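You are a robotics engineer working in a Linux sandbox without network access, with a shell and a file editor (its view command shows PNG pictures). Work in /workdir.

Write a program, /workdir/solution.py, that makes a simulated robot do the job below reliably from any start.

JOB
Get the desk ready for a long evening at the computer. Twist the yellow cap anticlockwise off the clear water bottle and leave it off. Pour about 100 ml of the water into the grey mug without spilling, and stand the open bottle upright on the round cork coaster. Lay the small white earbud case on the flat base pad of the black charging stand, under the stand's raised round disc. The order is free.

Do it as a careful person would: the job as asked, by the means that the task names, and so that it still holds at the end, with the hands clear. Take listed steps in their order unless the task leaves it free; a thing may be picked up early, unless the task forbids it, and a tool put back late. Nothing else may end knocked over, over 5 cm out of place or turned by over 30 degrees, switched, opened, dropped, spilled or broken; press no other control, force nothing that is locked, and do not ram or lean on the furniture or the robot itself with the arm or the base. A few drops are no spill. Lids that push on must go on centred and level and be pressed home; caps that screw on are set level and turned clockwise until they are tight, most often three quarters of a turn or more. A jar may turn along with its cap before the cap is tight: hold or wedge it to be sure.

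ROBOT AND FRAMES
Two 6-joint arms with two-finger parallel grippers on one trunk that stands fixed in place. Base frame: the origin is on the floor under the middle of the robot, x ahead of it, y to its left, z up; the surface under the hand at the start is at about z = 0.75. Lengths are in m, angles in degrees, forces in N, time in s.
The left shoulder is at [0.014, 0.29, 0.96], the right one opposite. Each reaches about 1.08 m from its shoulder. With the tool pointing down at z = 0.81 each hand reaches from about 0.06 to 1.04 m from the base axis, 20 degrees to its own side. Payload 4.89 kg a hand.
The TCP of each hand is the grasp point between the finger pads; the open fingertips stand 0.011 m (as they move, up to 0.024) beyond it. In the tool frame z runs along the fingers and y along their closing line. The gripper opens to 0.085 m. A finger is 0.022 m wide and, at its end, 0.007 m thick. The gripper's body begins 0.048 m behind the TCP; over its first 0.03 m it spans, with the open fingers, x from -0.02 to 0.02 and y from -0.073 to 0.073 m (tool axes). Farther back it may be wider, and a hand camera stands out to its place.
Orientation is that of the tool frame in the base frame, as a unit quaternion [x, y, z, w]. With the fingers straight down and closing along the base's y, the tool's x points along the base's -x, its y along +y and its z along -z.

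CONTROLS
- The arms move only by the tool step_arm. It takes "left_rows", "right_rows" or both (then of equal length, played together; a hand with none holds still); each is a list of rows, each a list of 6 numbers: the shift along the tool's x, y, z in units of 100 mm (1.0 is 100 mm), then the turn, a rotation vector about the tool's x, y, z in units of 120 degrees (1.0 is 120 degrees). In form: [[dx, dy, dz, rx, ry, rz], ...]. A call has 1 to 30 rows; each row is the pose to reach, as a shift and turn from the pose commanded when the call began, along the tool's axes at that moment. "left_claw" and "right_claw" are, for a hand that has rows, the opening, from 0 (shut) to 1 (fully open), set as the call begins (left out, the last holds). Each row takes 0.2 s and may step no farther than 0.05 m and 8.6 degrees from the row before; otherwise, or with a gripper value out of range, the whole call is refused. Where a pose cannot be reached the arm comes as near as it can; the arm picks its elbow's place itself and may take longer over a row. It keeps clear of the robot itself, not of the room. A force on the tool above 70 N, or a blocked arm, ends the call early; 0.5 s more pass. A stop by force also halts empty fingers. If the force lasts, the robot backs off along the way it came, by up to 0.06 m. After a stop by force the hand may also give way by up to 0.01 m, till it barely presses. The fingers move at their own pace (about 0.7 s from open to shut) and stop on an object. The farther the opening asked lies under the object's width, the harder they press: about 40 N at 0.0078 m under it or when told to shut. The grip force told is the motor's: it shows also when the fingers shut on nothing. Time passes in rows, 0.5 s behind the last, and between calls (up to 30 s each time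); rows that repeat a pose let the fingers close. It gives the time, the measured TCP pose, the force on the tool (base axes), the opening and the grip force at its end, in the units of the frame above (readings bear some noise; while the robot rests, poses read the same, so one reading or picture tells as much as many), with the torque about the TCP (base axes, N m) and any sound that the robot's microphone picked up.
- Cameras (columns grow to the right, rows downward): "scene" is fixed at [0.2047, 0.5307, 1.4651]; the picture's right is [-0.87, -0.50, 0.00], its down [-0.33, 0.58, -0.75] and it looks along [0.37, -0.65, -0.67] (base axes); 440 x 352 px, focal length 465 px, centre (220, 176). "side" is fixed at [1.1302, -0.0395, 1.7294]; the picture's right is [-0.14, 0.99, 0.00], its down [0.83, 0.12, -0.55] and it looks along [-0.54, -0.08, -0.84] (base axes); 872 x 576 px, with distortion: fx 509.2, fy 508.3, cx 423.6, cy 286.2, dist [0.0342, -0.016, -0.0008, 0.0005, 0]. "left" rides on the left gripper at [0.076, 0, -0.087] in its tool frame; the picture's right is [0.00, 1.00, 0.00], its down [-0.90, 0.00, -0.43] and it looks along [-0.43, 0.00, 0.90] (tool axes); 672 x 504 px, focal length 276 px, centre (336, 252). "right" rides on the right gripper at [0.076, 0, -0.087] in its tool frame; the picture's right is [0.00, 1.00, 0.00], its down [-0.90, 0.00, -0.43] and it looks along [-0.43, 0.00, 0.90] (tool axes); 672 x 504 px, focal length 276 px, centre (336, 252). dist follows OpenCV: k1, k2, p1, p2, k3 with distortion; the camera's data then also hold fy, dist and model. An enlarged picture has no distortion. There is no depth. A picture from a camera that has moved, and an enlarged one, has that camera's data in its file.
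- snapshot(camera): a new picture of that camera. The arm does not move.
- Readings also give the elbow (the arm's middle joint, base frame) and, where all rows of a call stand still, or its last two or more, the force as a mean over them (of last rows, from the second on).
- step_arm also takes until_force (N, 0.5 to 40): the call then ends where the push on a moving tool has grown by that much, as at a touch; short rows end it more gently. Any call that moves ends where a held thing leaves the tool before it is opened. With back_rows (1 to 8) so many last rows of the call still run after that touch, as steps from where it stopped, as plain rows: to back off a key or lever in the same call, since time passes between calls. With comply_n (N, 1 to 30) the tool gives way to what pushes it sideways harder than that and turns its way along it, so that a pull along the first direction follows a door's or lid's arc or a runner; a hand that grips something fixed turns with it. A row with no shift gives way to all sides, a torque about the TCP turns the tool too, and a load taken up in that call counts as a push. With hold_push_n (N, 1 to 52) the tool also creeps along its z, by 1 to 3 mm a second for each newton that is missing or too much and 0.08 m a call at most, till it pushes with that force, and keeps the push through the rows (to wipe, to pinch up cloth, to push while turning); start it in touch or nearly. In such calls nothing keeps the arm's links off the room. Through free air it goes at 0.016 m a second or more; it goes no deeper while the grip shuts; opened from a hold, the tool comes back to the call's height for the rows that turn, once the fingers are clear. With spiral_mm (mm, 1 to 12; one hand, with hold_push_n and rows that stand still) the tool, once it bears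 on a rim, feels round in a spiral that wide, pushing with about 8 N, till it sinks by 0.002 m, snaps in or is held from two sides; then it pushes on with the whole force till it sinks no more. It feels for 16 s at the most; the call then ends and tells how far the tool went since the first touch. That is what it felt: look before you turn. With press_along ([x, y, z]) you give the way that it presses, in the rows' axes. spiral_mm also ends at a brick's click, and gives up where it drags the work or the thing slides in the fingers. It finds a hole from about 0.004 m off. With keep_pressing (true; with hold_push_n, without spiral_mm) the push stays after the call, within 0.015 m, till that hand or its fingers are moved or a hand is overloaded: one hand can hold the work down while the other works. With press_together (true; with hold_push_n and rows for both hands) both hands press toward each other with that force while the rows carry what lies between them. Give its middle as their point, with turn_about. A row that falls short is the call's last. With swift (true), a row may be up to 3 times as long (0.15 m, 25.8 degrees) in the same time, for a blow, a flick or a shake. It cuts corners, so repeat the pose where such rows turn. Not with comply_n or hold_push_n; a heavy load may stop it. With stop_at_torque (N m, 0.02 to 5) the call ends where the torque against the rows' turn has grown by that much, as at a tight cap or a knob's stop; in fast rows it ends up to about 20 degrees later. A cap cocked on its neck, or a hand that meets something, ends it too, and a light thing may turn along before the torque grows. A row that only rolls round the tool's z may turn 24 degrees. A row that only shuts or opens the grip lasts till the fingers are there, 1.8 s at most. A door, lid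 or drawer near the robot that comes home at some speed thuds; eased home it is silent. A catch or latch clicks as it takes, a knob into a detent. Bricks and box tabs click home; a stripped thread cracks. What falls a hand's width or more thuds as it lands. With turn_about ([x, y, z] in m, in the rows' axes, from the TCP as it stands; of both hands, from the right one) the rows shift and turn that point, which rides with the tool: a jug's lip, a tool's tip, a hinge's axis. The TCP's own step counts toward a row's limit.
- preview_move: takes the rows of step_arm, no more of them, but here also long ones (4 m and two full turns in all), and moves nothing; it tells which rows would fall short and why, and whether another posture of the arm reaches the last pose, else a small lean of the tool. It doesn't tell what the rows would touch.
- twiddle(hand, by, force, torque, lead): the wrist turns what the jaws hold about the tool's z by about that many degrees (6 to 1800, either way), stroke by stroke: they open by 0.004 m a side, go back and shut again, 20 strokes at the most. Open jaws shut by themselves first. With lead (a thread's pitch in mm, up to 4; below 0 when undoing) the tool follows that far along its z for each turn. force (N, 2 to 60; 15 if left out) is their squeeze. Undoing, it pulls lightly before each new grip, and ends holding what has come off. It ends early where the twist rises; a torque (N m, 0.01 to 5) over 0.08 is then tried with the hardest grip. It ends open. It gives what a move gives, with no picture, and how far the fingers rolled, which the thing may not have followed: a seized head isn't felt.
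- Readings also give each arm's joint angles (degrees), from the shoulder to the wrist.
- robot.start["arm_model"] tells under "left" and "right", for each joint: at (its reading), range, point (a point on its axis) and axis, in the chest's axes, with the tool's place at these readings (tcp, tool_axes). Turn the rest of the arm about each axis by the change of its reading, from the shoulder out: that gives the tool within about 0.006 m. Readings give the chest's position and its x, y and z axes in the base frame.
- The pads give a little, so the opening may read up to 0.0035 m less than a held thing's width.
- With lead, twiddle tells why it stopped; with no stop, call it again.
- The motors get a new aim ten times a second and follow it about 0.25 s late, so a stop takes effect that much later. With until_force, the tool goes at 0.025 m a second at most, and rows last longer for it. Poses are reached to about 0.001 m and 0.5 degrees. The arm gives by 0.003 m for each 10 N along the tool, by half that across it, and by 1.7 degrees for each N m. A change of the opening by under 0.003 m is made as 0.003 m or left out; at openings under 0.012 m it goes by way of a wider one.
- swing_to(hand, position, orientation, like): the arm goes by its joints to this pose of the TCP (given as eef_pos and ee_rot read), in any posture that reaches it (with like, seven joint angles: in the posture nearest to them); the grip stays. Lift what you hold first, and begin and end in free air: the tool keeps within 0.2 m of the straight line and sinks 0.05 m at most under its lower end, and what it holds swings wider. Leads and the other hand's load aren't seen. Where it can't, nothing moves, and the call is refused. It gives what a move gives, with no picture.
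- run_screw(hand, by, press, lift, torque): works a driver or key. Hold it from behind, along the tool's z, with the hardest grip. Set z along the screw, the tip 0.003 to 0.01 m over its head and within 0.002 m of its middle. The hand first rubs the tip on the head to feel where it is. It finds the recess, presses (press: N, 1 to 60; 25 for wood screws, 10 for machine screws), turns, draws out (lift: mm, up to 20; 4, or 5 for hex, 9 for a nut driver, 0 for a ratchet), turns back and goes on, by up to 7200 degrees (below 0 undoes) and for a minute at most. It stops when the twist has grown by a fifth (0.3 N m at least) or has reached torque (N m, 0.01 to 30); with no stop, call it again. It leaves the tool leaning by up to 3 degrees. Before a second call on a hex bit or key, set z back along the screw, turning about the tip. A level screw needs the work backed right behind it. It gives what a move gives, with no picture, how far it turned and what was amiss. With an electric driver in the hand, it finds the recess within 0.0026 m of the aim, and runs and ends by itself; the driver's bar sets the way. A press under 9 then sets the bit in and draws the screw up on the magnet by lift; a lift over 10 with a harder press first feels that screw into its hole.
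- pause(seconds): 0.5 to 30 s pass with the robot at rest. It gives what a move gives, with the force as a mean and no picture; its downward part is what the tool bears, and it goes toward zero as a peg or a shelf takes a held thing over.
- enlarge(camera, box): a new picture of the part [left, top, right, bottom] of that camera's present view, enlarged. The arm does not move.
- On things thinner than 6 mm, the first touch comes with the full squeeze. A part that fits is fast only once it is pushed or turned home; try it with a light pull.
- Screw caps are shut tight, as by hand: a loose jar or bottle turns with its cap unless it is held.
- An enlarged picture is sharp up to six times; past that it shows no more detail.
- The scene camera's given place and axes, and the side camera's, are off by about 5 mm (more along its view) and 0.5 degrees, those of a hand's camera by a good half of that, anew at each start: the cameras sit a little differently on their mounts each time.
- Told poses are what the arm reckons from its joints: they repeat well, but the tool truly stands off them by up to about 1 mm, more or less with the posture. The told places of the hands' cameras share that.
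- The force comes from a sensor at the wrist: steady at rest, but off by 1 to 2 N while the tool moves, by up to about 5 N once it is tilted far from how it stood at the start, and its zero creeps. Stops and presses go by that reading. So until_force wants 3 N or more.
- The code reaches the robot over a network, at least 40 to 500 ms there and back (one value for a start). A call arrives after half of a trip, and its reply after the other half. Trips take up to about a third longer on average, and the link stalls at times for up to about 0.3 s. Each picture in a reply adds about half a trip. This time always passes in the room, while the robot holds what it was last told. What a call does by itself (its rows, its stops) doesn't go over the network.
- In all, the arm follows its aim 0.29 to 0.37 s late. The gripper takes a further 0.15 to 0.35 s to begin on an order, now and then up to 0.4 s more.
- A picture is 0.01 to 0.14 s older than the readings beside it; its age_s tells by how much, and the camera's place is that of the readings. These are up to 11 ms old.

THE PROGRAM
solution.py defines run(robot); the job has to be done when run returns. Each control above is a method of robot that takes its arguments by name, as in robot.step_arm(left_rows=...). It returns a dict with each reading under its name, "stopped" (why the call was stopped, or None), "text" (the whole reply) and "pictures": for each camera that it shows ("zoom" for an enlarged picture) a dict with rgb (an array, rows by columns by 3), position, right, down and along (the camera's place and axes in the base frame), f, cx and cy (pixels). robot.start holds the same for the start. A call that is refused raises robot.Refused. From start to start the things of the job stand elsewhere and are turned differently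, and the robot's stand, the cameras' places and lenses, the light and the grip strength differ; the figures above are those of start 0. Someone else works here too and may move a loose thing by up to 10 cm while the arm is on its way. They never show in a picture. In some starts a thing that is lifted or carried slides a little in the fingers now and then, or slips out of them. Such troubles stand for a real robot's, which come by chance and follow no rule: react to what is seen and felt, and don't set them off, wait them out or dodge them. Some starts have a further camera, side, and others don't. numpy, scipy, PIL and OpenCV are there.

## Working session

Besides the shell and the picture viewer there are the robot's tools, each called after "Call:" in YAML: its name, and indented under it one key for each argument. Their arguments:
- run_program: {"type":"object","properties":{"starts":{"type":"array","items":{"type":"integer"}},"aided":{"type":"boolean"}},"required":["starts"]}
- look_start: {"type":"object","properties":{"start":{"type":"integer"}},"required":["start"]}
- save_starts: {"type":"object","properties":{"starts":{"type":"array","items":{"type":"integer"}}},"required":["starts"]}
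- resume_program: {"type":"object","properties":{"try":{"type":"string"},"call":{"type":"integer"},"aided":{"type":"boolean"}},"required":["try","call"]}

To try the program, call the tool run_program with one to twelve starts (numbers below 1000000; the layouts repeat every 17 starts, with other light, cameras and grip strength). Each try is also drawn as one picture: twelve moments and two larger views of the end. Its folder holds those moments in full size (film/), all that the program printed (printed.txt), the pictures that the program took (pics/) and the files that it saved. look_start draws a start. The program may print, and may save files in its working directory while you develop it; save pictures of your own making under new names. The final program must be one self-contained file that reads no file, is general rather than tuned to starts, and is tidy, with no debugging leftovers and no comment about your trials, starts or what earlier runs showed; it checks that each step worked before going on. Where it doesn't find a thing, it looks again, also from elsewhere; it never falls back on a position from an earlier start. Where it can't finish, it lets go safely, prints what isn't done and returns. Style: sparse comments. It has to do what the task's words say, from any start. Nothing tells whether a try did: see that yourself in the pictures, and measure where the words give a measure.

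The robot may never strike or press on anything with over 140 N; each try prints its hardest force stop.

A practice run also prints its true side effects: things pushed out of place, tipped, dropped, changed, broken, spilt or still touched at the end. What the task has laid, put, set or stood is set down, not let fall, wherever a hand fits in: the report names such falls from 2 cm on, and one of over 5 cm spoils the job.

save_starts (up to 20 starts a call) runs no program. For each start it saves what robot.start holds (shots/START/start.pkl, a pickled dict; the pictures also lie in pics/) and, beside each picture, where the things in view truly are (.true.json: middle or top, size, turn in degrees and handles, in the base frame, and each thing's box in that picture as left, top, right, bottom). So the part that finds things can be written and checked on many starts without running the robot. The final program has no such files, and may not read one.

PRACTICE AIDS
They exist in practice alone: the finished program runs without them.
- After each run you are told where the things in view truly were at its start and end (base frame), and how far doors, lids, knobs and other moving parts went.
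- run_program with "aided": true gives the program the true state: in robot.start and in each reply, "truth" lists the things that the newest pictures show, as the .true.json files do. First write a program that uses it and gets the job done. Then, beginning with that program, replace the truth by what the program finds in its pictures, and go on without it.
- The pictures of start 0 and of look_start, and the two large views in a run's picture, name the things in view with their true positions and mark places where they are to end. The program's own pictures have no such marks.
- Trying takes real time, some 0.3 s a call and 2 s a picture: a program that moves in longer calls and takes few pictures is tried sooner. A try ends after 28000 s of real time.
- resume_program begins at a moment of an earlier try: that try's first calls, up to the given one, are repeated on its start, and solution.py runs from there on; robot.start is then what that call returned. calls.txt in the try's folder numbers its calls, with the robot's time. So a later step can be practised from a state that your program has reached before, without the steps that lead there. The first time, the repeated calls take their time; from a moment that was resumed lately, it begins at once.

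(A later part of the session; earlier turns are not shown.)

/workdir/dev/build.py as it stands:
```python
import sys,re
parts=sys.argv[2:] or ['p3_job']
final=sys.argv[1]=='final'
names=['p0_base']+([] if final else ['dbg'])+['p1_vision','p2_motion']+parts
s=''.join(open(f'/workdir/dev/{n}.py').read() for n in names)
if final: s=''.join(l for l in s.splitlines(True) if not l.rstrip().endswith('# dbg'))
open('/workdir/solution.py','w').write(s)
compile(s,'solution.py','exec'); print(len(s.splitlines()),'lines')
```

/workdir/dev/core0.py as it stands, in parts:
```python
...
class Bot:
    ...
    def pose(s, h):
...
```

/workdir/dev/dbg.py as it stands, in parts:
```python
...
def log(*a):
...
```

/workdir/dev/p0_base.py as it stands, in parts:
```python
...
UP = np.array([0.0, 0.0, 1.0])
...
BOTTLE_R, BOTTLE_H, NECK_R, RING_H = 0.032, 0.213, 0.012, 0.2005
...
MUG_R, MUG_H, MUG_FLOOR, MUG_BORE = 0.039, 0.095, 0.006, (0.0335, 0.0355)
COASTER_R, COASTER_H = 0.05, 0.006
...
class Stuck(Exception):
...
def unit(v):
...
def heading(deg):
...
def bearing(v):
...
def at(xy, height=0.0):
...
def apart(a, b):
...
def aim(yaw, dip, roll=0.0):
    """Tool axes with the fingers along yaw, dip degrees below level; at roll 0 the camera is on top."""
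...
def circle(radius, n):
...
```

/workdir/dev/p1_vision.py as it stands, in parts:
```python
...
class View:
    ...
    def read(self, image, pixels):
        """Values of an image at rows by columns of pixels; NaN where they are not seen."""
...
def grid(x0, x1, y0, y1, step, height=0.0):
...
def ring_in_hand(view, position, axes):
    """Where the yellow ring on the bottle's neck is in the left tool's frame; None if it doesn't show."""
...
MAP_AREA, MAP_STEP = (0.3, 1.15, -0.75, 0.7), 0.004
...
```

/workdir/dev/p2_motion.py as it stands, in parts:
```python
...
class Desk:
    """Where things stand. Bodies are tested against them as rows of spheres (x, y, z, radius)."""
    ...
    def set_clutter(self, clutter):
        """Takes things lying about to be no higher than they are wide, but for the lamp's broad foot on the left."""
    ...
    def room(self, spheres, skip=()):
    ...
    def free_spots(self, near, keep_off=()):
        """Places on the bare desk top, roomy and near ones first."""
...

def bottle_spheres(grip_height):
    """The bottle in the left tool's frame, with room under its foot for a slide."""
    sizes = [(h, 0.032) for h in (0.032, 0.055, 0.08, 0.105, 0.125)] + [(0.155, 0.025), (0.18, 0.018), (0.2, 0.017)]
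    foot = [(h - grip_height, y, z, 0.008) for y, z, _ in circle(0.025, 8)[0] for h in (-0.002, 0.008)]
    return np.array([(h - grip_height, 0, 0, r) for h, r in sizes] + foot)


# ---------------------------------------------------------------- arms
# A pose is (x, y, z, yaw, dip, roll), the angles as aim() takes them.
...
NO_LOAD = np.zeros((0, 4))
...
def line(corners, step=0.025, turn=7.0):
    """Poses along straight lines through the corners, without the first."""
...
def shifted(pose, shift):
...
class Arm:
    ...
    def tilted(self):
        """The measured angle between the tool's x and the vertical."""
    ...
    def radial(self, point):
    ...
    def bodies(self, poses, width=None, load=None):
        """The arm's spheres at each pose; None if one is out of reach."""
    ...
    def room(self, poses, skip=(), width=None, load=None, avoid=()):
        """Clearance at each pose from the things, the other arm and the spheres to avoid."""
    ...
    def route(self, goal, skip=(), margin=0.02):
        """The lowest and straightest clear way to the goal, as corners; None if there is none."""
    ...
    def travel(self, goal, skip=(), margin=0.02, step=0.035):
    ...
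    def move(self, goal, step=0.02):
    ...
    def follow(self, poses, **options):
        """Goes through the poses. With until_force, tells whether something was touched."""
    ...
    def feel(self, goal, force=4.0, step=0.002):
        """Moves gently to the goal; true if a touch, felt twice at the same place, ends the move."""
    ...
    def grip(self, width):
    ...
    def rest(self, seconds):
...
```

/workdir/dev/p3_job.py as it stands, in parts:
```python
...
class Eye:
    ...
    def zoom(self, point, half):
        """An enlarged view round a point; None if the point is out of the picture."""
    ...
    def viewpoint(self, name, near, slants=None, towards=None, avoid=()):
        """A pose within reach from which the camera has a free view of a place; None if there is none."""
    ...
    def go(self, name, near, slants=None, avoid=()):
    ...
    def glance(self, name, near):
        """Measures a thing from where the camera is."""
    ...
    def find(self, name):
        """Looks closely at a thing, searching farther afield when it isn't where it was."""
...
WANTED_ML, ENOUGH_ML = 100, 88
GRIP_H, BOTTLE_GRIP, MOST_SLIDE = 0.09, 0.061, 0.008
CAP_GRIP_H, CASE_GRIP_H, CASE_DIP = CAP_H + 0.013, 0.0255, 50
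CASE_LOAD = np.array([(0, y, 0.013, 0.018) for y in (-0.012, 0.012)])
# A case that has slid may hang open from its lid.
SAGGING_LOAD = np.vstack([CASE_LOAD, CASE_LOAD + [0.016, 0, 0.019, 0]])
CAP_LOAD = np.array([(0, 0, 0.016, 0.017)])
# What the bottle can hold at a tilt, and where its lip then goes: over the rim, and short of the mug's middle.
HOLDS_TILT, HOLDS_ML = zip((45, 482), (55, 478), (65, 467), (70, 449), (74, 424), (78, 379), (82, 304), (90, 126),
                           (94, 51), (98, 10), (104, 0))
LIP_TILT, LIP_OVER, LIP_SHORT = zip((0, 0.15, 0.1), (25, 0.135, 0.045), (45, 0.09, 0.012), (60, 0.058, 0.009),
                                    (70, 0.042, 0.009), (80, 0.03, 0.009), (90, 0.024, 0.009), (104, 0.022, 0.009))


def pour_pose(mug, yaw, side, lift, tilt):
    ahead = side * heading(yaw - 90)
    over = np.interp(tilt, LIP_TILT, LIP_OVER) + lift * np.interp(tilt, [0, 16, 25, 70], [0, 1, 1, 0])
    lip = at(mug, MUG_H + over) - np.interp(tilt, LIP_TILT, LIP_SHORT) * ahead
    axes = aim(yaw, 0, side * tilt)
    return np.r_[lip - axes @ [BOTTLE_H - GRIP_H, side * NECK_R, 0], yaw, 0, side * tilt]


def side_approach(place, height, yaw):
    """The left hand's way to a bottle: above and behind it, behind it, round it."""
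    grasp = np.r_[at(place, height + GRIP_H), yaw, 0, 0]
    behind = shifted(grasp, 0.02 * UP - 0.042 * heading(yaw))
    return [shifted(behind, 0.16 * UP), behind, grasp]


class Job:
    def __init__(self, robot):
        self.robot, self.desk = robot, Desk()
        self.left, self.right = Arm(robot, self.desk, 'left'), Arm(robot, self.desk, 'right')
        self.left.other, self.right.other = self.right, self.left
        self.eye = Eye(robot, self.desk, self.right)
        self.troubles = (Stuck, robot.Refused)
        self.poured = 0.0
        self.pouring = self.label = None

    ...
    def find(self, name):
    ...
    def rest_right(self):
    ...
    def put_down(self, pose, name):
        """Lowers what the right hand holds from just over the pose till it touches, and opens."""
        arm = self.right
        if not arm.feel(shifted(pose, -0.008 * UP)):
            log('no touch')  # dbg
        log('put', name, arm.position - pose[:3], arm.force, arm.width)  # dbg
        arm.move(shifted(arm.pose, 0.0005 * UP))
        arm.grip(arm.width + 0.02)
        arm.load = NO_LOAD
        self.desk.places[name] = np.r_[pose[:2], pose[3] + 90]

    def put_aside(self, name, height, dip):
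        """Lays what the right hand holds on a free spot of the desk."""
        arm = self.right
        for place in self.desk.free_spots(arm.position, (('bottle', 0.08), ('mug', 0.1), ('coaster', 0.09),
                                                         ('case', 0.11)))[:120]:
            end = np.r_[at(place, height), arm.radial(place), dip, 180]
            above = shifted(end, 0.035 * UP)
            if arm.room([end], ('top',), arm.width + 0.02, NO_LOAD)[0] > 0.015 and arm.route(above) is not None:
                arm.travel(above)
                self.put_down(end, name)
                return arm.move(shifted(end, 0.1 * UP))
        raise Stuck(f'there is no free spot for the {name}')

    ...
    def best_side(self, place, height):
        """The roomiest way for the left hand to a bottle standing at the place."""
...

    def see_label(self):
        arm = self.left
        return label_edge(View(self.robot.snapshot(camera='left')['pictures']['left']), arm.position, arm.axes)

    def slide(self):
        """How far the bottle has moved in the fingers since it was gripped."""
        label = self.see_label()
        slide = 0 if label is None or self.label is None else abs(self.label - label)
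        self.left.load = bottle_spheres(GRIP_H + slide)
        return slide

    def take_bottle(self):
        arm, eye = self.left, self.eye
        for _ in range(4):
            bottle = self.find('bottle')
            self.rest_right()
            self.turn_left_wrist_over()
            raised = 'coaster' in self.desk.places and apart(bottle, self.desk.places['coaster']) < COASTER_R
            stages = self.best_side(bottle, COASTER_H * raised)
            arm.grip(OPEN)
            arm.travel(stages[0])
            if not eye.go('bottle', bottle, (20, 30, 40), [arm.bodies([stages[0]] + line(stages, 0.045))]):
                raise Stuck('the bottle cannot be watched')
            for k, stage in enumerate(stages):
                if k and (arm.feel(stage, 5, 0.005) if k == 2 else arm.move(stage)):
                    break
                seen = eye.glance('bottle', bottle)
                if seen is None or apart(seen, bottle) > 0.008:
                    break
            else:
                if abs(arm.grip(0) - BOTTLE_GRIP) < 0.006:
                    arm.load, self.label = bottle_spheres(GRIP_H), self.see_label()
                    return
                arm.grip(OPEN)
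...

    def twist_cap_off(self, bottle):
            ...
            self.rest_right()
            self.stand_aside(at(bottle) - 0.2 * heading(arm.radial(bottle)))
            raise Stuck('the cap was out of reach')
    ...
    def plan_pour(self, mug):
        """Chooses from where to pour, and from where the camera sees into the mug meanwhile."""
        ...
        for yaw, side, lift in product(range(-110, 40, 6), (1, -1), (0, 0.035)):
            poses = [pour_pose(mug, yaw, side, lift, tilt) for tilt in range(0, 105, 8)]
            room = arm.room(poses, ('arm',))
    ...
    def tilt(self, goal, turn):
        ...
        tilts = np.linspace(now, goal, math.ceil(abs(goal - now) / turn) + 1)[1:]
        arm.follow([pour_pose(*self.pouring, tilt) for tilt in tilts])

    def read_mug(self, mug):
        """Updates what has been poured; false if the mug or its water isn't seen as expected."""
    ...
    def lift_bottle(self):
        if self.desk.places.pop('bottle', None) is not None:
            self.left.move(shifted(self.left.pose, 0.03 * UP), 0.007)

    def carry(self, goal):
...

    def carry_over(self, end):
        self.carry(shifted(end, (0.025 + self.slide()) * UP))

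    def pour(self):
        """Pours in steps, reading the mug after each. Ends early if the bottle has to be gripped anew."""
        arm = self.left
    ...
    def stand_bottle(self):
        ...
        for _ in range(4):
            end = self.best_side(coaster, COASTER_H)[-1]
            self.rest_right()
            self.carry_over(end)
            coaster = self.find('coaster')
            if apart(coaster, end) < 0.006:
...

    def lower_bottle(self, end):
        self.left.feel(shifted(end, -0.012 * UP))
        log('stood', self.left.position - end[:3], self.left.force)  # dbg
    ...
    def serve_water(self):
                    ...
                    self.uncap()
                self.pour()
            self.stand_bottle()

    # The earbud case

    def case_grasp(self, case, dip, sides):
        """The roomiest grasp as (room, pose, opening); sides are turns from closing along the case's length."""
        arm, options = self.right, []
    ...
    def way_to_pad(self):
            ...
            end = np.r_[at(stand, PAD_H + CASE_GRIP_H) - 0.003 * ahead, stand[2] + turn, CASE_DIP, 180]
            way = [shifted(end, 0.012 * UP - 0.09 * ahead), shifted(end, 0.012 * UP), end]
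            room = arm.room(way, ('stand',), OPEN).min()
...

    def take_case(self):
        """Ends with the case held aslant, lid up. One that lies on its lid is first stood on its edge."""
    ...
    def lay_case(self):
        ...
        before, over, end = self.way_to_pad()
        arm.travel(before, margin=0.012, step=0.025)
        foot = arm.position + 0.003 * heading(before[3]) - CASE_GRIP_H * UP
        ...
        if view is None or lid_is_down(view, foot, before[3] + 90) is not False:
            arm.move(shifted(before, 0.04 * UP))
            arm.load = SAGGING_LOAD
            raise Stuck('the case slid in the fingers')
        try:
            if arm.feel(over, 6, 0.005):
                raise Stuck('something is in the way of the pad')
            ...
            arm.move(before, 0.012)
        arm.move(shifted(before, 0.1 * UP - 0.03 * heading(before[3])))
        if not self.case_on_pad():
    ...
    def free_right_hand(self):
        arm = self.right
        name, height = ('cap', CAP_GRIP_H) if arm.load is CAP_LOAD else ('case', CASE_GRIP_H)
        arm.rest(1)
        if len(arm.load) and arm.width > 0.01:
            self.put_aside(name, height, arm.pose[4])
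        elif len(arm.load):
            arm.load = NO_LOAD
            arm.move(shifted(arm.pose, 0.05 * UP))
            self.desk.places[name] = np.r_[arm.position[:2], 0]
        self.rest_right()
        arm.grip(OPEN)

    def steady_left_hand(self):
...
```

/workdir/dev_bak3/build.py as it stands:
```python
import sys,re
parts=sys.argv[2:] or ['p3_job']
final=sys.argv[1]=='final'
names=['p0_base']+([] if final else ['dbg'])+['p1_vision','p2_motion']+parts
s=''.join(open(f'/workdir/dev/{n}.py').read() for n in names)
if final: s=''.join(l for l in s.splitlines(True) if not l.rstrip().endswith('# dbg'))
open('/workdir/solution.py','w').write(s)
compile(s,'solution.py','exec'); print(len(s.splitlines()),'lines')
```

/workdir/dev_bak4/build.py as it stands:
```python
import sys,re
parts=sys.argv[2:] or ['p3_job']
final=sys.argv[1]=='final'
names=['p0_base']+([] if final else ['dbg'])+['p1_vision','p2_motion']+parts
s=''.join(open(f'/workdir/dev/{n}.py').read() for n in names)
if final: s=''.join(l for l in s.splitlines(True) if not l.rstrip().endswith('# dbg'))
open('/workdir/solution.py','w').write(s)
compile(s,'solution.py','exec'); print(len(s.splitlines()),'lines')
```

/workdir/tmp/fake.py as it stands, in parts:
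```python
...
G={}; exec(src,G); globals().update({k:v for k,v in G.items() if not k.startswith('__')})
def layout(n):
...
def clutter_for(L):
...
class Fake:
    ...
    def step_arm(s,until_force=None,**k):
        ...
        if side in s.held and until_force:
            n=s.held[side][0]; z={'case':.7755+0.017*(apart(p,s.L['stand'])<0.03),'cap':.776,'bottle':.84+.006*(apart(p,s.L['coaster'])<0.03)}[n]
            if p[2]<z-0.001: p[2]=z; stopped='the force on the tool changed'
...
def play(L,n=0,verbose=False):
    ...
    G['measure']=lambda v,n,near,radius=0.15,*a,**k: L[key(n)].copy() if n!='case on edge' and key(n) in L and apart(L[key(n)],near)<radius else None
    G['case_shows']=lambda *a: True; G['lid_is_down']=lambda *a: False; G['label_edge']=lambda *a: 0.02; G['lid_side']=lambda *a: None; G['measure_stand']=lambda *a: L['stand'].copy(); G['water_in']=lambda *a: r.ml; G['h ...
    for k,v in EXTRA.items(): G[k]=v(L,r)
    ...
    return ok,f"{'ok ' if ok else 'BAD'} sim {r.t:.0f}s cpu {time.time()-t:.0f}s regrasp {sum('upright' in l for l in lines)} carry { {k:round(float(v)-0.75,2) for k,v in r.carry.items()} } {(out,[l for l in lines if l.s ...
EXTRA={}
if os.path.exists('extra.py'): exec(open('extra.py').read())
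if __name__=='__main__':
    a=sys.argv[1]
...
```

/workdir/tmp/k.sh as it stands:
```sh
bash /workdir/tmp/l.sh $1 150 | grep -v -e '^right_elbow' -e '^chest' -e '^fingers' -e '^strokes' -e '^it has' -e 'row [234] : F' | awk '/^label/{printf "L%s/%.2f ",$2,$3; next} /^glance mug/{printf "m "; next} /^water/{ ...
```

```bash
cd /workdir && cat dev/e10.py && python3 - <<'E'
def sub(s,a,b):
    assert s.count(a)==1,(s.count(a),a)
    return s.replace(a,b)
p='dev/p2_motion.py'; s=open(p).read()
a=s.index('def bottle_spheres'); b=s.index('# ---------------------------------------------------------------- arms')
s=s[:a]+'''def bottle_spheres(ring):
    """The bottle with its neck ring at this place of the left tool's frame, and room under its foot for a slide."""
    sizes = [(h, 0.032) for h in (0.032, 0.055, 0.08, 0.105, 0.125)] + [(0.155, 0.025), (0.18, 0.018), (0.2, 0.017)]
    foot = [(h, y, z, 0.008) for y, z, _ in circle(0.025, 8)[0] for h in (-0.017, -0.004, 0.008)]
    spheres = np.array([(h, 0, 0, r) for h, r in sizes] + foot)
    axes = np.array([unit(ring), [0, 1, 0], np.cross(unit(ring), [0, 1, 0])])
    return np.c_[(spheres[:, :3] - [RING_H, 0, 0]) @ axes + ring, spheres[:, 3]]


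'''+s[b:]
open(p,'w').write(s)

p='dev/p3_job.py'; s=open(p).read()
s=sub(s,"GRIP_H, BOTTLE_GRIP, MOST_SLIDE = 0.09, 0.061, 0.008\n","GRIP_H, BOTTLE_GRIP, CARRY_H, MOST_SLIDE = 0.09, 0.061, 0.045, 0.024\nRING_HELD = np.array([RING_H - GRIP_H, 0, 0])\n")
s=sub(s,"""HOLDS_TILT, HOLDS_ML = zip((45, 482), (55, 478), (65, 467), (70, 449), (74, 424), (78, 379), (82, 304), (90, 126),
                           (94, 51), (98, 10), (104, 0))
LIP_TILT, LIP_OVER, LIP_SHORT = zip((0, 0.15, 0.1), (25, 0.135, 0.045), (45, 0.09, 0.012), (60, 0.058, 0.009),
""","""HOLDS_TILT, HOLDS_ML = zip((66, 464), (70, 449), (74, 424), (78, 379), (82, 304), (90, 126), (94, 51), (98, 10),
                           (104, 0))
LIP_TILT, LIP_OVER, LIP_SHORT = zip((0, 0.17, 0.1), (25, 0.155, 0.045), (45, 0.11, 0.012), (60, 0.067, 0.009),
""")
a=s.index('def pour_pose'); b=s.index('def side_approach')
s=s[:a]+'''def pour_poses(pouring, ring, tilts):
    mug, yaw, side, lift = pouring
    lip = ring + unit(ring) * (BOTTLE_H - RING_H) + [0, side * NECK_R, 0]
    poses = []
    for tilt in tilts:
        over = np.interp(tilt, LIP_TILT, LIP_OVER) + lift * np.interp(tilt, [0, 16, 25, 70], [0, 1, 1, 0])
        place = at(mug, MUG_H + over) - np.interp(tilt, LIP_TILT, LIP_SHORT) * side * heading(yaw - 90)
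        poses.append(np.r_[place - aim(yaw, 0, side * tilt) @ lip, yaw, 0, side * tilt])
    return poses


'''+s[b:]
s=sub(s,"self.pouring = self.label = None","self.pouring = self.ring = self.aimed = None")
a=s.index('    def see_label'); b=s.index('    def take_bottle')
s=s[:a]+'''    def slide(self):
        return RING_HELD[0] - np.linalg.norm(self.ring)

'''+s[b:]
s=sub(s,"""            if not eye.go('bottle', bottle, (20, 30, 40), [arm.bodies([stages[0]] + line(stages, 0.045))]):
                raise Stuck('the bottle cannot be watched')
""","""            watched = eye.go('bottle', bottle, (20, 30, 40, 48), [arm.bodies([stages[0]] + line(stages, 0.045))])
""")
s=sub(s,"seen = eye.glance('bottle', bottle)\n","seen = eye.glance('bottle', bottle) if watched else bottle\n")
s=sub(s,"arm.load, self.label = bottle_spheres(GRIP_H), self.see_label()","self.ring, arm.load = RING_HELD, bottle_spheres(RING_HELD)")
s=sub(s,"poses = [pour_pose(mug, yaw, side, lift, tilt) for tilt in range(0, 105, 8)]","poses = pour_poses((mug, yaw, side, lift), self.ring, ALL_TILTS)")
s=sub(s,"\n\n\ndef pour_poses","\nALL_TILTS = range(0, 105, 8)\n\n\ndef pour_poses")
s=sub(s,"arm.follow([pour_pose(*self.pouring, tilt) for tilt in tilts])\n","""arm.follow(pour_poses(self.pouring, self.aimed, tilts))

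    def aim_lip(self):
        \"\"\"Looks where the neck is and makes up for a slide; false if the bottle has to be gripped anew.\"\"\"
        arm = self.left
        view = self.eye.zoom(arm.position + arm.axes @ self.ring, 0.07)
        ring = view and ring_in_hand(view, arm.position, arm.axes)
        if ring is None:
            return False
        if np.linalg.norm(ring - self.aimed) < 0.007:
            return True
        tilt = abs(arm.pose[5]) - 4
        self.tilt(tilt, 4)
        self.ring, arm.load = ring, bottle_spheres(ring)
        log('slid', ring, self.slide(), arm.room(pour_poses(self.pouring, ring, ALL_TILTS)))  # dbg
        if self.slide() > MOST_SLIDE or arm.room(pour_poses(self.pouring, ring, ALL_TILTS)).min() < -0.003:
            return False
        self.aimed = ring
        arm.move(pour_poses(self.pouring, ring, [tilt])[0], 0.007)
        return True
""")
s=sub(s,"self.left.move(shifted(self.left.pose, 0.03 * UP), 0.007)","self.left.move(shifted(self.left.pose, CARRY_H * UP), 0.01)")
a=s.index('    def carry_over'); b=s.index('    def lower_bottle')
s=s[:a]+'''    def carry_over(self, place, height):
        """Brings the bottle upright over a place; returns the pose at which it would stand there."""
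        end = self.best_side(place, height)[-1]
        end[4] = np.clip(-bearing(self.ring[::2]), -2, 25)
        self.carry(shifted(end, (CARRY_H + self.slide()) * UP))
        return end

    def pour(self):
        """Pours in steps, reading the mug after each. Ends early if the bottle has to be gripped anew."""
        arm = self.left
        for _ in range(3):
            mug = self.find('mug')
            self.rest_right()
            self.lift_bottle()
            self.aimed = self.ring
            self.pouring, watch = self.plan_pour(mug)
            self.carry(pour_poses(self.pouring, self.aimed, [0])[0])
            self.right.travel(watch, step=0.045)
            if not self.read_mug(mug):
                continue
            tilt, steady = HOLDS_TILT[0], True
            self.tilt(tilt, 4)
            while steady and self.read_mug(mug) and self.poured < WANTED_ML - 6 and tilt < HOLDS_TILT[-1]:
                tilt = arm.tilted()
                holds = np.interp(tilt, HOLDS_TILT, HOLDS_ML) - min(50, 0.7 * (WANTED_ML - self.poured))
                tilt = max(np.interp(holds, HOLDS_ML[::-1], HOLDS_TILT[::-1]), tilt + 0.2)
                steady = self.aim_lip()
                if steady:
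                    self.tilt(tilt, 2)
                    arm.rest(3)
            self.tilt(0, 5)
            if (self.read_mug(mug) and self.poured > ENOUGH_ML) or not steady:
                return
        raise Stuck(f'the mug holds about {self.poured:.0f} ml')

    def stand_bottle(self):
        coaster = self.desk.places['coaster'] if 'coaster' in self.desk.places else self.find('coaster')
        for _ in range(4):
            self.rest_right()
            end = self.carry_over(coaster, COASTER_H)
            coaster = self.find('coaster')
            if apart(coaster, end) < 0.006:
                self.rest_right()
                return self.lower_bottle(end)
        raise Stuck('the coaster was not under the bottle')

    def stand_aside(self, near):
        """Stands the bottle on a free spot of the desk."""
        self.rest_right()
        self.lift_bottle()
        for place in self.desk.free_spots(near)[:60:3]:
            with suppress(Stuck):
                return self.lower_bottle(self.carry_over(place, 0))
        raise Stuck('there is no free spot for the bottle')

'''+s[b:]
s=sub(s,"""            self.rest_right()
            self.stand_aside(at(bottle)""","""            self.stand_aside(at(bottle)""")
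open(p,'w').write(s)
E
grep -n "stand_aside" dev/p3_job.py
```

```text
def run(robot):
    job = Job(robot); arm = job.right
    job.look_round()
    for slants in ((1, -1, 1), (-1, 1, -1), (0, 1, -1)):
        case = job.find('case')
        room, pose, opening = job.case_grasp(case, CASE_DIP, (0, 180))
        if job.eye.look != 'case' or room < 0.005:
            return print('stop', job.eye.look, room)
        ahead = heading(pose[3])
        arm.grip(opening); arm.travel(shifted(pose, 0.1 * UP)); arm.move(shifted(pose, 0.015 * UP)); arm.grip(0)
        arm.move(shifted(pose, 0.07 * UP), 0.03)
        out = []
        for slant in slants:
            arm.move(shifted(pose, 0.065 * UP - slant * 0.025 * ahead))
            robot.snapshot(camera='right')
            arm.feel(shifted(pose, -0.005 * UP + slant * 0.045 * ahead))
            robot.snapshot(camera='right')
            out.append((slant, round(arm.position[2] - pose[2], 4), round(arm.width, 3)))
            if arm.position[2] < pose[2] + 0.025:
                break
            arm.move(shifted(arm.pose, 0.02 * UP))
        print(round(pose[3]), out)
        arm.grip(arm.width + 0.02)
        job.desk.places['case'] = np.r_[arm.position[:2], pose[3] + 90]
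        arm.move(shifted(arm.pose, 0.1 * UP))
    job.find('case'); print(job.eye.look)


_run = run
def run(robot):
    try: _run(robot)
    except Stuck as e: print('stuck', e)
285:            self.stand_aside(at(bottle) - 0.2 * heading(arm.radial(bottle)))
431:    def stand_aside(self, near):
635:            self.stand_aside(self.left.position)
```

```bash
cd /workdir && python3 - <<'E'
def sub(s,a,b):
    assert s.count(a)==1,(s.count(a),a)
    return s.replace(a,b)
p='dev/p3_job.py'; s=open(p).read()
s=sub(s,'''    def carry_over(self, place, height):
        """Brings the bottle upright over a place; returns the pose at which it would stand there."""
        end = self.best_side(place, height)[-1]
        end[4] = np.clip(-bearing(self.ring[::2]), -2, 25)
        self.carry(shifted(end, (CARRY_H + self.slide()) * UP))
        return end
''','''    def carry_over(self, end):
        """Brings the bottle over the pose, upright even if it has turned in the fingers."""
        dip = np.clip(-bearing(self.ring[::2]), -2, 25)
        self.carry(np.r_[end[:3] + (CARRY_H + self.slide()) * UP, end[3], dip, 0])
''')
s=sub(s,'''            self.rest_right()
            end = self.carry_over(coaster, COASTER_H)
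''','''            end = self.best_side(coaster, COASTER_H)[-1]
            self.rest_right()
            self.carry_over(end)
''')
s=sub(s,'''        self.rest_right()
        self.lift_bottle()
        for place in self.desk.free_spots(near)[:60:3]:
            with suppress(Stuck):
                return self.lower_bottle(self.carry_over(place, 0))
''','''        self.lift_bottle()
        for place in self.desk.free_spots(near)[:60:3]:
            try:
                end = self.best_side(place, 0)[-1]
            except Stuck:
                continue
            self.carry_over(end)
            return self.lower_bottle(end)
''')
s=sub(s,"""            self.stand_aside(at(bottle)""","""            self.rest_right()
            self.stand_aside(at(bottle)""")
s=sub(s,"self.left.feel(shifted(end, -0.012 * UP))","self.left.feel(np.r_[end[:3] - 0.012 * UP, self.left.pose[3:]])")
s=sub(s,"""                self.pour()
            self.stand_bottle()
""","""                self.pour()
            if self.poured > ENOUGH_ML:
                self.stand_bottle()
            else:
                self.rest_right()
                self.stand_aside(self.left.position)
""")
s=sub(s,"""                tilt = arm.tilted()
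                holds = np.interp(tilt, HOLDS_TILT, HOLDS_ML) - min(50, 0.7 * (WANTED_ML - self.poured))
                tilt = max(np.interp(holds, HOLDS_ML[::-1], HOLDS_TILT[::-1]), tilt + 0.2)
                steady = self.aim_lip()
""","""                tilt, steady = self.next_tilt(), self.aim_lip()
""")
s=sub(s,"""    def pour(self):""","""    def next_tilt(self):
        \"\"\"The tilt at which most of the missing water will have run out, if it is running already.\"\"\"
        tilt = self.left.tilted()
        self.steepest = max(self.steepest, tilt)
        holds = np.interp(tilt, HOLDS_TILT, HOLDS_ML) - min(50, 0.7 * (WANTED_ML - self.poured))
        return max(np.interp(holds, HOLDS_ML[::-1], HOLDS_TILT[::-1]), tilt + 0.2, self.steepest - 1.5)

    def pour(self):""")
s=sub(s,"self.poured = 0.0\n","self.poured = self.steepest = 0.0\n")
open(p,'w').write(s)
E
cat > tmp/t26.py <<'E'
import sys; sys.argv=['x']; 
exec(open('/workdir/tmp/fake.py').read().split("class Refused")[0])
ims=[]
for n in (79%17,84%17):
    L=layout(n); d=Desk(); c,d.front=clutter_for(L); d.set_clutter(c); d.places={k:L[k] for k in ('mug','coaster','stand')}; d.places['bottle']=L['coaster']; d.handle=L['handle']
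    g=grid(*MAP_AREA,MAP_STEP); r=d.room(np.concatenate([g,0*g[...,:1]],-1),('top',))
    im=np.zeros(r.shape+(3,),np.uint8); im[r>0]=90; im[r>0.035]=150; im[r>0.05]=200; im[r>0.07]=255; im[g[...,0]<d.front]=(0,0,80)
    p=((L['stand'][:2]-np.array(MAP_AREA[::2]))/MAP_STEP).astype(int); cv2.circle(im,(int(p[1]),int(p[0])),3,(0,0,255),-1)
    ims.append(cv2.resize(im[::-1,::-1],None,fx=2,fy=2,interpolation=cv2.INTER_NEAREST))
side=cv2.imread('/workdir/start0/pics/000_side.png'); side=cv2.resize(side,None,fx=ims[0].shape[0]/side.shape[0],fy=ims[0].shape[0]/side.shape[0])
cv2.imwrite('/workdir/tmp/a.png',np.hstack([ims[0],side[::-1,::-1]]))
E
python3 dev/build.py dev; rm -f tmp/a.png; python3 tmp/t26.py; bash tmp/k.sh 018_start79 | tail -22 | cut -c1-250; echo; bash tmp/k.sh 018_start84 | tail -22 | cut -c1-250
```

```text
1502 lines
m g:stand on pad None [ 0.9489 0.0281 11.4473]
g:case slanted grasp 0.0016 [ 0.7135 -0.1881 0.7755 37.2464 50. 180. ]
upright grasp 0.0198 [ 0.7159 -0.1863 0.7755 37.2464 90. 180. ] 0.074
case not there
g:case(None) g:case slanted grasp 0.0159 [ 0.6275 -0.1966 0.7755 38.75 50. 180. ]
case held 0.0581
seam 0.0163 0.4532
seam 0.019 0.1794
trouble the case slid in the fingers
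F put case [0.0004 0.0001 0.0179] [3.9 1.3 0.1] 0.0581
m g:stand on pad None [ 0.9486 0.0281 11.535 ]
seam 0.0095 0.0611
g:case(None) g:case(None) g:case(None) g:case(None) g:case(None) g:case(None) g:case(None) g:case(None) g:case(None) trouble the case was not found
m g:stand on pad None [ 0.9489 0.0278 11.4804]
g:case(None) g:case(None) g:case(None) g:case(None) g:case(None) g:case(None) g:case(None) trouble the case was not found
m g:stand on pad None [ 0.9485 0.0283 11.4089]
g:case(None) g:case(None) g:case(None) g:case(None) g:case(None) g:case(None) g:case(None) trouble the case was not found
m g:stand on pad None [ 0.9488 0.0279 11.3636]
g:case(None) g:case(None) g:case(None) g:case(None) g:case(None) g:case(None) g:case(None) g:case(None) trouble the case was not found
m g:stand on pad None [ 0.949 0.0281 11.4463]
g:case(None) g:case(None) g:case(None) g:case(None) g:case(None) g:case(None) g:case(None) g:case(None) trouble the case was not found
g:bottle g:coaster bottle on coaster [0.4936 0.4197 0. ] [0.4913 0.4113 0. ]

g:case(None) g:case(None) g:case(None) g:case(None) seam 0.008 0.0205
g:case(None) seam 0.019 0.0147
g:case(None) g:case(None) g:case(None) g:case(None) trouble the case was not found
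m g:stand on pad None [ 0.9991 -0.0756 11.295 ]
seam 0.0093 0.0169
g:case(None) seam 0.0095 0.0147
g:case(None) g:case(None) g:case(None) g:case(None) seam 0.006 0.0161
g:case(None) seam 0.012 0.0148
g:case(None) g:case(None) g:case(None) g:case(None) trouble the case was not found
m g:stand on pad None [ 0.999 -0.0756 11.2621]
seam 0.012 0.0148
g:case(None) seam 0.006 0.0113
g:case(None) g:case(None) g:case(None) g:case(None) seam 0.0093 0.0191
g:case(None) seam 0.0133 0.0171
g:case(None) g:case(None) g:case(None) g:case(None) g:case(None) trouble the case was not found
m g:stand on pad None [ 0.9991 -0.0757 11.2069]
seam 0.0115 0.0140
g:case(None) seam 0.0198 0.0097
g:case(None) g:case(None) g:case(None) g:case(None) g:case(None) seam 0.0148 0.0125
g:case(None) seam 0.015 0.0113
g:case(None) g:case(None) g:case(None) g:case(None) trouble the case was not found
g:bottle g:coaster bottle on coaster [0.5475 0.1263 0. ] [0.5417 0.1273 0. ]
```

View /workdir/tmp/a.png

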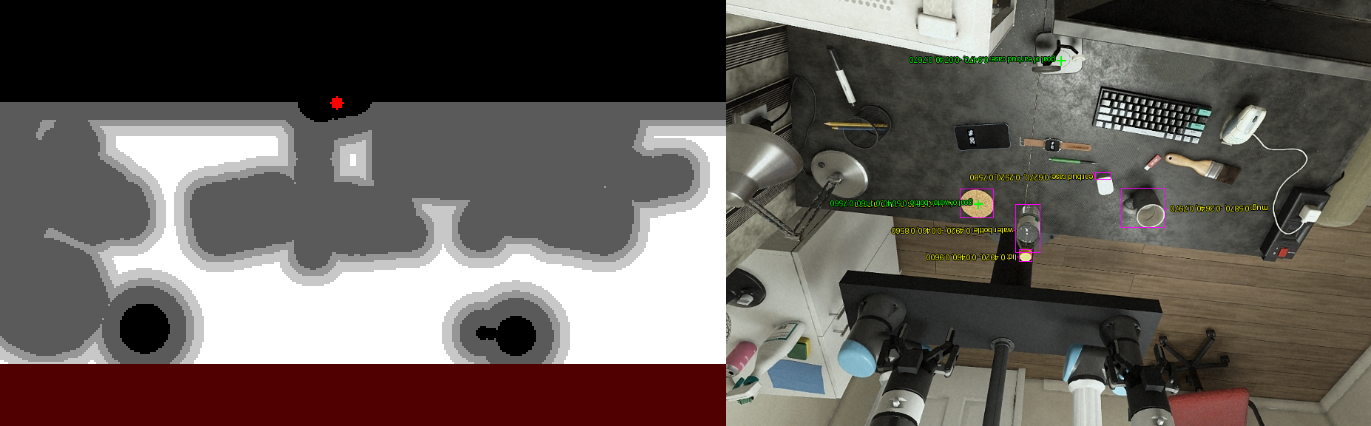

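```bash
cd /workdir && grep -l "left the tool" runs/*/log.txt runs/*/printed.txt; echo; grep -c "slid in the fingers" runs/*/log.txt | grep -v ":0"; cat dev/e9.py; for r in runs/01[456]*; do echo $r; cat $r/printed.txt | cut -c1-200 | head -24; done; ls runs/016_start55
```

```text
runs/012_start55/log.txt
runs/013_start66/log.txt
runs/015_start66/log.txt
runs/015_start67/log.txt
runs/016_start66/log.txt
runs/016_start67/log.txt
runs/018_start83/log.txt

runs/018_start79/log.txt:1
runs/018_start84/log.txt:1


def run(robot):
    job = Job(robot)
    job.look_round()
    job.find('mug')
    arm = job.right

    def cycle():
        job.take_case()
        here = arm.pose
        arm.move(shifted(here, 0.05 * UP), 0.025)
        for goal in ([0.66, -0.5], [0.66, -0.3], [0.62, -0.5]):
            with suppress(Stuck):
                corners = None
                corners = arm.route(np.r_[goal, DESK + 0.09, 0, 50, 180], margin=0.012)
            if corners:
                arm.follow(line(corners, 0.025))
        job.eye.snapshot()
        job.put_aside('case', CASE_GRIP_H, 50)

    for k in range(8):
        log('CYCLE', k)
        if job.attempt(cycle):
            break
runs/014_start58
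0 None
runs/014_start59
0 None
runs/014_start60
0 None
runs/014_start61
2 None
runs/014_start66
1 the case could not be picked up
runs/015_start55
no clear way for the right hand
runs/015_start66
None
runs/015_start67
no clear way for the right hand
runs/016_start55
runs/016_start66
runs/016_start67
calls.txt
film
film.png
log.txt
pics
printed.txt
solution.py
```

```bash
cd /workdir && for r in 012_start55 013_start66 015_start66 015_start67 016_start66 016_start67 018_start83; do echo "== $r"; grep -n -B2 -A6 "left the tool" runs/$r/log.txt | grep -v share | cut -c1-230 | head -12; done; grep -c "case held" runs/01[5678]*/log.txt runs/01[23]*/log.txt | tr '\n' ' ' | sed 's/runs\///g; s/\/log.txt//g'
```

```text
== 012_start55
62-glance case [ 0.682 -0.29 ] [ 0.6825 -0.2891  3.9881]
63-slanted grasp 0.0135 [  0.6823  -0.2861   0.7755 -86.0119  50.     180.    ]
64:stopped right stopped in row 8 (right hand): the held thing left the tool; the commanded pose is now the measured one [  0.7483  -0.2138   0.8445 -51.2855  50.     180.    ] [  0.8575  -0.0933   0.8045  11.222   50.     180.   
65:trouble the right hand stopped: stopped in row 8 (right hand): the held thing left the tool; the commanded pose is now the measured one
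66-glance mug [ 0.5071 -0.3762] [ 0.5072 -0.3762  0.    ]
67-glance stand [ 0.9487 -0.0752] [ 0.9483 -0.0751 11.1184]
68-on pad None [ 0.9483 -0.0751 11.1184]
69-glance case [ 0.682 -0.29 ] None
70-glance case [ 0.83 -0.21] None
71-glance case [ 0.805 -0.442] None
== 013_start66
55-slanted grasp 0.0184 [  0.6451  -0.4443   0.7755  -0.2315  50.     180.    ]
56-case held 0.058
57:stopped right stopped in row 6 (right hand): the held thing left the tool; the commanded pose is now the measured one [  0.6888  -0.385    0.8348   1.6886  50.     180.    ] [  0.907   -0.0937   0.8045  11.2888  50.     180.   
58:trouble the right hand stopped: stopped in row 6 (right hand): the held thing left the tool; the commanded pose is now the measured one
59-stopped right stopped in row 10 (right hand): the force on the tool changed by as much as was asked; the commanded pose now lies on the row's line, as far along as the tool got [  0.6603  -0.3601   0.7761   5.7106  50.     180.
60-stopped right stopped in row 3 (right hand): the force on the tool changed by as much as was asked; the commanded pose now lies on the row's line, as far along as the tool got [  0.6598  -0.3601   0.7761   5.7106  50.     180. 
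61-put case [-0.0002 -0.0001  0.0006] [0.9 0.8 1.3] 0.0
62-glance mug [ 0.5217 -0.1718] [ 0.5219 -0.1717  0.    ]
63-glance stand [ 0.9982 -0.0755] [ 0.9983 -0.0752 11.1801]
64-on pad None [ 0.9983 -0.0752 11.1801]
== 015_start66
11-case held 0.058
12-seam 0.0155 0.45277262
13:stopped right stopped in row 14 (right hand): the held thing left the tool; the commanded pose is now the measured one [  0.8089  -0.2234   0.8342   6.9153  50.     180.    ] [  0.9071  -0.0938   0.8045  11.367   50.     180.  
14:trouble the right hand stopped: stopped in row 14 (right hand): the held thing left the tool; the commanded pose is now the measured one
15-glance mug [ 0.5215 -0.172 ] [ 0.5217 -0.1718  0.    ] mug
16-glance stand [ 0.9982 -0.0755] [ 0.9982 -0.0753 11.2172] puck
17-on pad None [ 0.9982 -0.0753 11.2172]
18-glance case [ 0.8089 -0.2237] None
19-glance case (np.float64(0.879399999999992), np.float64(-0.2101999999999999)) None
20-seam 0.008 0.86291885
== 015_start67
11-upright grasp 0.0085 [  0.8506  -0.1242   0.7755  39.8691  90.     180.    ] 0.06
12-case held 0.044
13:stopped right stopped in row 6 (right hand): the held thing left the tool; the commanded pose is now the measured one [  0.826   -0.1669   0.8459  20.2293  90.     180.    ] [  0.76    -0.28     0.7905 -38.6901  90.     180.   
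14:trouble the right hand stopped: stopped in row 6 (right hand): the held thing left the tool; the commanded pose is now the measured one
15-glance mug [ 0.5755 -0.2974] [ 0.5759 -0.2974  0.    ] mug
16-glance stand [ 0.9987 -0.074 ] [ 0.9987 -0.074  11.1537] puck
17-on pad None [ 0.9987 -0.074  11.1537]
18-glance case [ 0.8259 -0.1671] [ 0.8316 -0.1253 58.3972] case
19-glance case [ 0.8316 -0.1253] [ 0.8324 -0.1234 58.6353] case
20-slanted grasp -0.0455 [  0.8298  -0.1219   0.7755 -31.3647  50.     180.    ]
== 016_start66
29-case held 0.058
30-seam 0.0158 0.559165
31:stopped right stopped in row 4 (right hand): the held thing left the tool; the commanded pose is now the measured one [  0.6433  -0.3839   0.8404   0.      50.     180.    ] [  0.62  -0.5    0.84   0.    50.   180.  ] [0.5 0.6 
32:trouble the right hand stopped: stopped in row 4 (right hand): the held thing left the tool; the commanded pose is now the measured one
33-glance case [ 0.6435 -0.3839] None
34-glance case (np.float64(0.591), np.float64(-0.34040000000000703)) [  0.5895  -0.3431 -65.5401] case
35-slanted grasp 0.0198 [  0.5868  -0.3444   0.7755  24.4599  50.     180.    ]
36-case held 0.058
37-seam 0.009 0.3978076
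38-stopped right stopped in row 7 (right hand): the force on the tool changed by as much as was asked; the commanded pose now lies on the row's line, as far along as the tool got [  0.5796  -0.3405   0.7807   8.7462 135.     180. 
--
52-case held 0.058
== 016_start67
16-case held 0.0581
17-seam 0.0163 0.5041404
18:stopped right stopped in row 7 (right hand): the held thing left the tool; the commanded pose is now the measured one [  0.6962  -0.4207   0.842   20.6648  50.     180.    ] [  0.66  -0.5    0.84   0.    50.   180.  ] [-1.2  1.
19:trouble the right hand stopped: stopped in row 7 (right hand): the held thing left the tool; the commanded pose is now the measured one
20-glance case [ 0.696 -0.421] None
21-glance case (np.float64(0.7409999999999929), np.float64(-0.3565000000000077)) [  0.7376  -0.3567 -70.8169] case
22-slanted grasp 0.0019 [  0.7348  -0.3577   0.7755  19.1831  50.     180.    ]
23-upright grasp 0.006 [  0.7376  -0.3567   0.7755 -70.8169  90.     180.    ] 0.06
24-case held 0.0459
25-stopped right stopped in row 12 (right hand): the force on the tool changed by as much as was asked; the commanded pose now lies on the row's line, as far along as the tool got [  0.7003  -0.4202   0.7724 -50.      90.     180.
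--
78-case held 0.0581
== 018_start83
100-case held 0.058
101-seam 0.0158 0.49611616
102:stopped right stopped in row 5 (right hand): the held thing left the tool; the commanded pose is now the measured one [  0.6161  -0.3787   0.8341  31.4537  50.     180.    ] [  0.9075  -0.0917   0.8045  11.0888  50.     180.  
103:trouble the right hand stopped: stopped in row 5 (right hand): the held thing left the tool; the commanded pose is now the measured one
105-glance mug [ 0.5222 -0.1698] [ 0.5224 -0.1703  0.    ] mug
106-stand 1.0 0.69847685 0.8901 [ 0.9983 -0.0745 12.    ] [ 0.999  -0.074  11.2141]
107-glance stand [ 0.9988 -0.0738] [ 0.999  -0.074  11.2141] puck
108-on pad None [ 0.999  -0.074  11.2141]
109-glance case [ 0.6158 -0.3792] None
015_start55:4 015_start66:3 015_start67:5 016_start55:9 016_start66:26 016_start67:13 017_start68:1 017_start69:2 017_start70:1 017_start71:2 017_start72:1 017_start73:2 017_start74:1 017_start75:1 017_start76:1 017_start77:6 018_start78:1 018_start79:1 018_start80:1 018_start81:2 018_start82:1 018_start83:4 018_start84:2 018_start85:1 018_start86:2 018_start87:1 018_start88:2 018_start94:1 012_start52:0 012_start53:0 012_start54:0 012_start55:0 012_start56:0 012_start57:0 013_start58:1 013_start59:1 013_start60:1 013_start61:1 013_start62:2 013_start63:1 013_start64:2 013_start65:1 013_start66:1 013_start67:2 
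```

```bash
cd /workdir && python3 - <<'E'
def sub(s,a,b):
    assert s.count(a)==1,(s.count(a),a)
    return s.replace(a,b)
p='dev/p3_job.py'; s=open(p).read()
s=sub(s,"CAP_H + 0.013, 0.0255, 50","CAP_H + 0.013, 0.0245, 50")
s=sub(s,"SAGGING_LOAD = np.vstack([CASE_LOAD, CASE_LOAD + [0.016, 0, 0.019, 0]])","SAGGING_LOAD = np.vstack([CASE_LOAD + k * np.array([0.014, 0, 0.016, 0]) for k in range(3)])")
s=sub(s,"""        arm.move(shifted(arm.pose, 0.0005 * UP))
        arm.grip(arm.width + 0.02)
        arm.load = NO_LOAD
        self.desk.places[name] = np.r_[pose[:2], pose[3] + 90]
""","""        self.let_go(name)

    def let_go(self, name):
        arm = self.right
        arm.move(shifted(arm.pose, 0.0005 * UP))
        arm.grip(arm.width + 0.02)
        arm.load = NO_LOAD
        self.desk.places[name] = np.r_[arm.pose[:2], arm.pose[3] + 90]
""")
s=sub(s,"""        for place in self.desk.free_spots(arm.position, (('bottle', 0.08), ('mug', 0.1), ('coaster', 0.09),
                                                         ('case', 0.11)))[:120]:
""","""        for place in self.desk.free_spots(arm.position, KEEP_OFF)[:120]:
""")
s=sub(s,"CAP_LOAD = np.array([(0, 0, 0.016, 0.017)])\n","CAP_LOAD = np.array([(0, 0, 0.016, 0.017)])\nKEEP_OFF = (('bottle', 0.08), ('mug', 0.1), ('coaster', 0.09), ('case', 0.11))\n")
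s=sub(s,"way = [shifted(end, 0.012 * UP - 0.09 * ahead), shifted(end, 0.012 * UP), end]","way = [shifted(end, 0.04 * UP - 0.08 * ahead), shifted(end, 0.01 * UP), end]")
s=sub(s,"arm.travel(before, margin=0.012, step=0.025)","arm.travel(before, margin=0.012)")
s=sub(s,"""            arm.move(shifted(before, 0.04 * UP))
            arm.load = SAGGING_LOAD
""","")
s=sub(s,"if arm.feel(over, 6, 0.005):","if arm.feel(over, 5, 0.005):")
s=sub(s,"arm.move(shifted(before, 0.1 * UP - 0.03 * heading(before[3])))","arm.move(shifted(before, 0.07 * UP - 0.04 * heading(before[3])))")
s=sub(s,"""    def take_case(self):""","""    def fold_case_down(self):
        \"\"\"Sets the case on the desk with a slanting stroke, one way or the other, which folds it shut if it hangs open.\"\"\"
        arm, spots = self.right, self.desk.free_spots(self.right.position, KEEP_OFF)
        arm.load = SAGGING_LOAD
        for place in sorted(spots, key=lambda place: apart(place, arm.position))[:300:2]:
            end = np.r_[at(place, CASE_GRIP_H), arm.radial(place), arm.pose[4], 180]
            ahead = heading(end[3])
            stops = [shifted(end, k * 0.03 * ahead - 0.005 * UP) for k in (1, -1)]
            starts = [shifted(end, 0.065 * UP - k * 0.04 * ahead) for k in (1, -1)]
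            if (arm.room(stops, ('top',), arm.width + 0.02, CASE_LOAD).min() > 0.006
                    and arm.route(starts[0], margin=0.012) and self.eye.viewpoint('case', place) is not None):
                break
        else:
            raise Stuck('there is no free spot for the case')
        arm.travel(starts[0], margin=0.012)
        arm.feel(stops[0], step=0.003)
        log('fold', end, arm.position - end[:3])  # dbg
        if arm.position[2] > end[2] + 0.025:
            arm.follow(line([arm.pose, shifted(arm.pose, 0.02 * UP), starts[1]]))
            arm.feel(stops[1], step=0.003)
            log('fold back', arm.position - end[:3])  # dbg
        self.let_go('case')
        arm.move(shifted(arm.pose, 0.1 * UP))

    def take_case(self):""")
s=sub(s,"""        name, height = ('cap', CAP_GRIP_H) if arm.load is CAP_LOAD else ('case', CASE_GRIP_H)
        arm.rest(1)
        if len(arm.load) and arm.width > 0.01:
            self.put_aside(name, height, arm.pose[4])
        elif len(arm.load):
            arm.load = NO_LOAD
            arm.move(shifted(arm.pose, 0.05 * UP))
            self.desk.places[name] = np.r_[arm.position[:2], 0]
""","""        arm.rest(1)
        if len(arm.load) and arm.width < 0.01:
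            self.desk.places['cap' if arm.load is CAP_LOAD else 'case'] = np.r_[arm.position[:2], 0]
            arm.load = NO_LOAD
            arm.move(shifted(arm.pose, 0.05 * UP))
        elif arm.load is CAP_LOAD:
            self.put_aside('cap', CAP_GRIP_H, 90)
        elif len(arm.load):
            self.fold_case_down()
""")
open(p,'w').write(s)
s=open('tmp/fake.py').read()
s=s.replace("G['label_edge']=lambda *a: 0.02;","G['ring_in_hand']=lambda *a: RING_HELD+SLID;").replace("EXTRA={}\n","EXTRA={}\nSLID=np.array(eval(os.environ.get('SLID','0,0,0')))\n").replace("'case':.7755+","'case':.7745+")
s=s.replace("G['lid_is_down']=lambda *a: False;","cnt=iter(range(999)); G['lid_is_down']=lambda *a: None if os.environ.get('SAG') and next(cnt)==1 else False;")
open('tmp/fake.py','w').write(s)
E
python3 dev/build.py dev; cd tmp; (python3 fake.py all 0 > f0.txt 2>&1 &  SAG=1 SLID=-0.016,0,-0.027 python3 fake.py all 1 > f1.txt 2>&1; wait); cat f0.txt f1.txt | cut -c1-330
```

```text
1529 lines
0 ok  sim 227s cpu 1s regrasp 0 carry {'cap': 0.25, 'bottle': 0.14, 'case': 0.08} 
2 ok  sim 232s cpu 2s regrasp 0 carry {'cap': 0.25, 'bottle': 0.14, 'case': 0.08} 
4 ok  sim 233s cpu 2s regrasp 0 carry {'cap': 0.25, 'bottle': 0.14, 'case': 0.08} 
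6 ok  sim 238s cpu 3s regrasp 0 carry {'cap': 0.25, 'bottle': 0.14, 'case': 0.08} 
8 ok  sim 219s cpu 1s regrasp 0 carry {'cap': 0.25, 'bottle': 0.14, 'case': 0.08} 
10 ok  sim 231s cpu 2s regrasp 0 carry {'cap': 0.25, 'bottle': 0.18, 'case': 0.08} 
12 ok  sim 233s cpu 2s regrasp 0 carry {'cap': 0.25, 'bottle': 0.14, 'case': 0.08} 
14 ok  sim 222s cpu 2s regrasp 0 carry {'cap': 0.25, 'bottle': 0.18, 'case': 0.08} 
16 ok  sim 254s cpu 2s regrasp 1 carry {'cap': 0.25, 'bottle': 0.14, 'case': 0.08} 
1 ok  sim 303s cpu 4s regrasp 1 carry {'cap': 0.25, 'bottle': 0.16, 'case': 0.14} (['The mug holds about 97 ml.'], ['trouble the case slid in the fingers'])
3 ok  sim 299s cpu 4s regrasp 1 carry {'cap': 0.25, 'bottle': 0.16, 'case': 0.14} (['The mug holds about 97 ml.'], ['trouble the case slid in the fingers'])
5 ok  sim 294s cpu 4s regrasp 1 carry {'cap': 0.25, 'bottle': 0.19, 'case': 0.14} (['The mug holds about 97 ml.'], ['trouble the case slid in the fingers'])
7 ok  sim 276s cpu 3s regrasp 0 carry {'cap': 0.25, 'bottle': 0.21, 'case': 0.14} (['The mug holds about 97 ml.'], ['trouble the case slid in the fingers'])
9 ok  sim 261s cpu 2s regrasp 0 carry {'cap': 0.25, 'bottle': 0.19, 'case': 0.14} (['The mug holds about 97 ml.'], ['trouble the case slid in the fingers'])
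11 ok  sim 310s cpu 4s regrasp 1 carry {'cap': 0.25, 'bottle': 0.16, 'case': 0.14} (['The mug holds about 97 ml.'], ['trouble the case slid in the fingers'])
13 ok  sim 310s cpu 3s regrasp 1 carry {'cap': 0.25, 'bottle': 0.16, 'case': 0.12} (['The mug holds about 97 ml.'], ['trouble the case slid in the fingers'])
15 ok  sim 266s cpu 4s regrasp 0 carry {'cap': 0.25, 'bottle': 0.19, 'case': 0.14} (['The mug holds about 97 ml.'], ['trouble the case slid in the fingers'])
```

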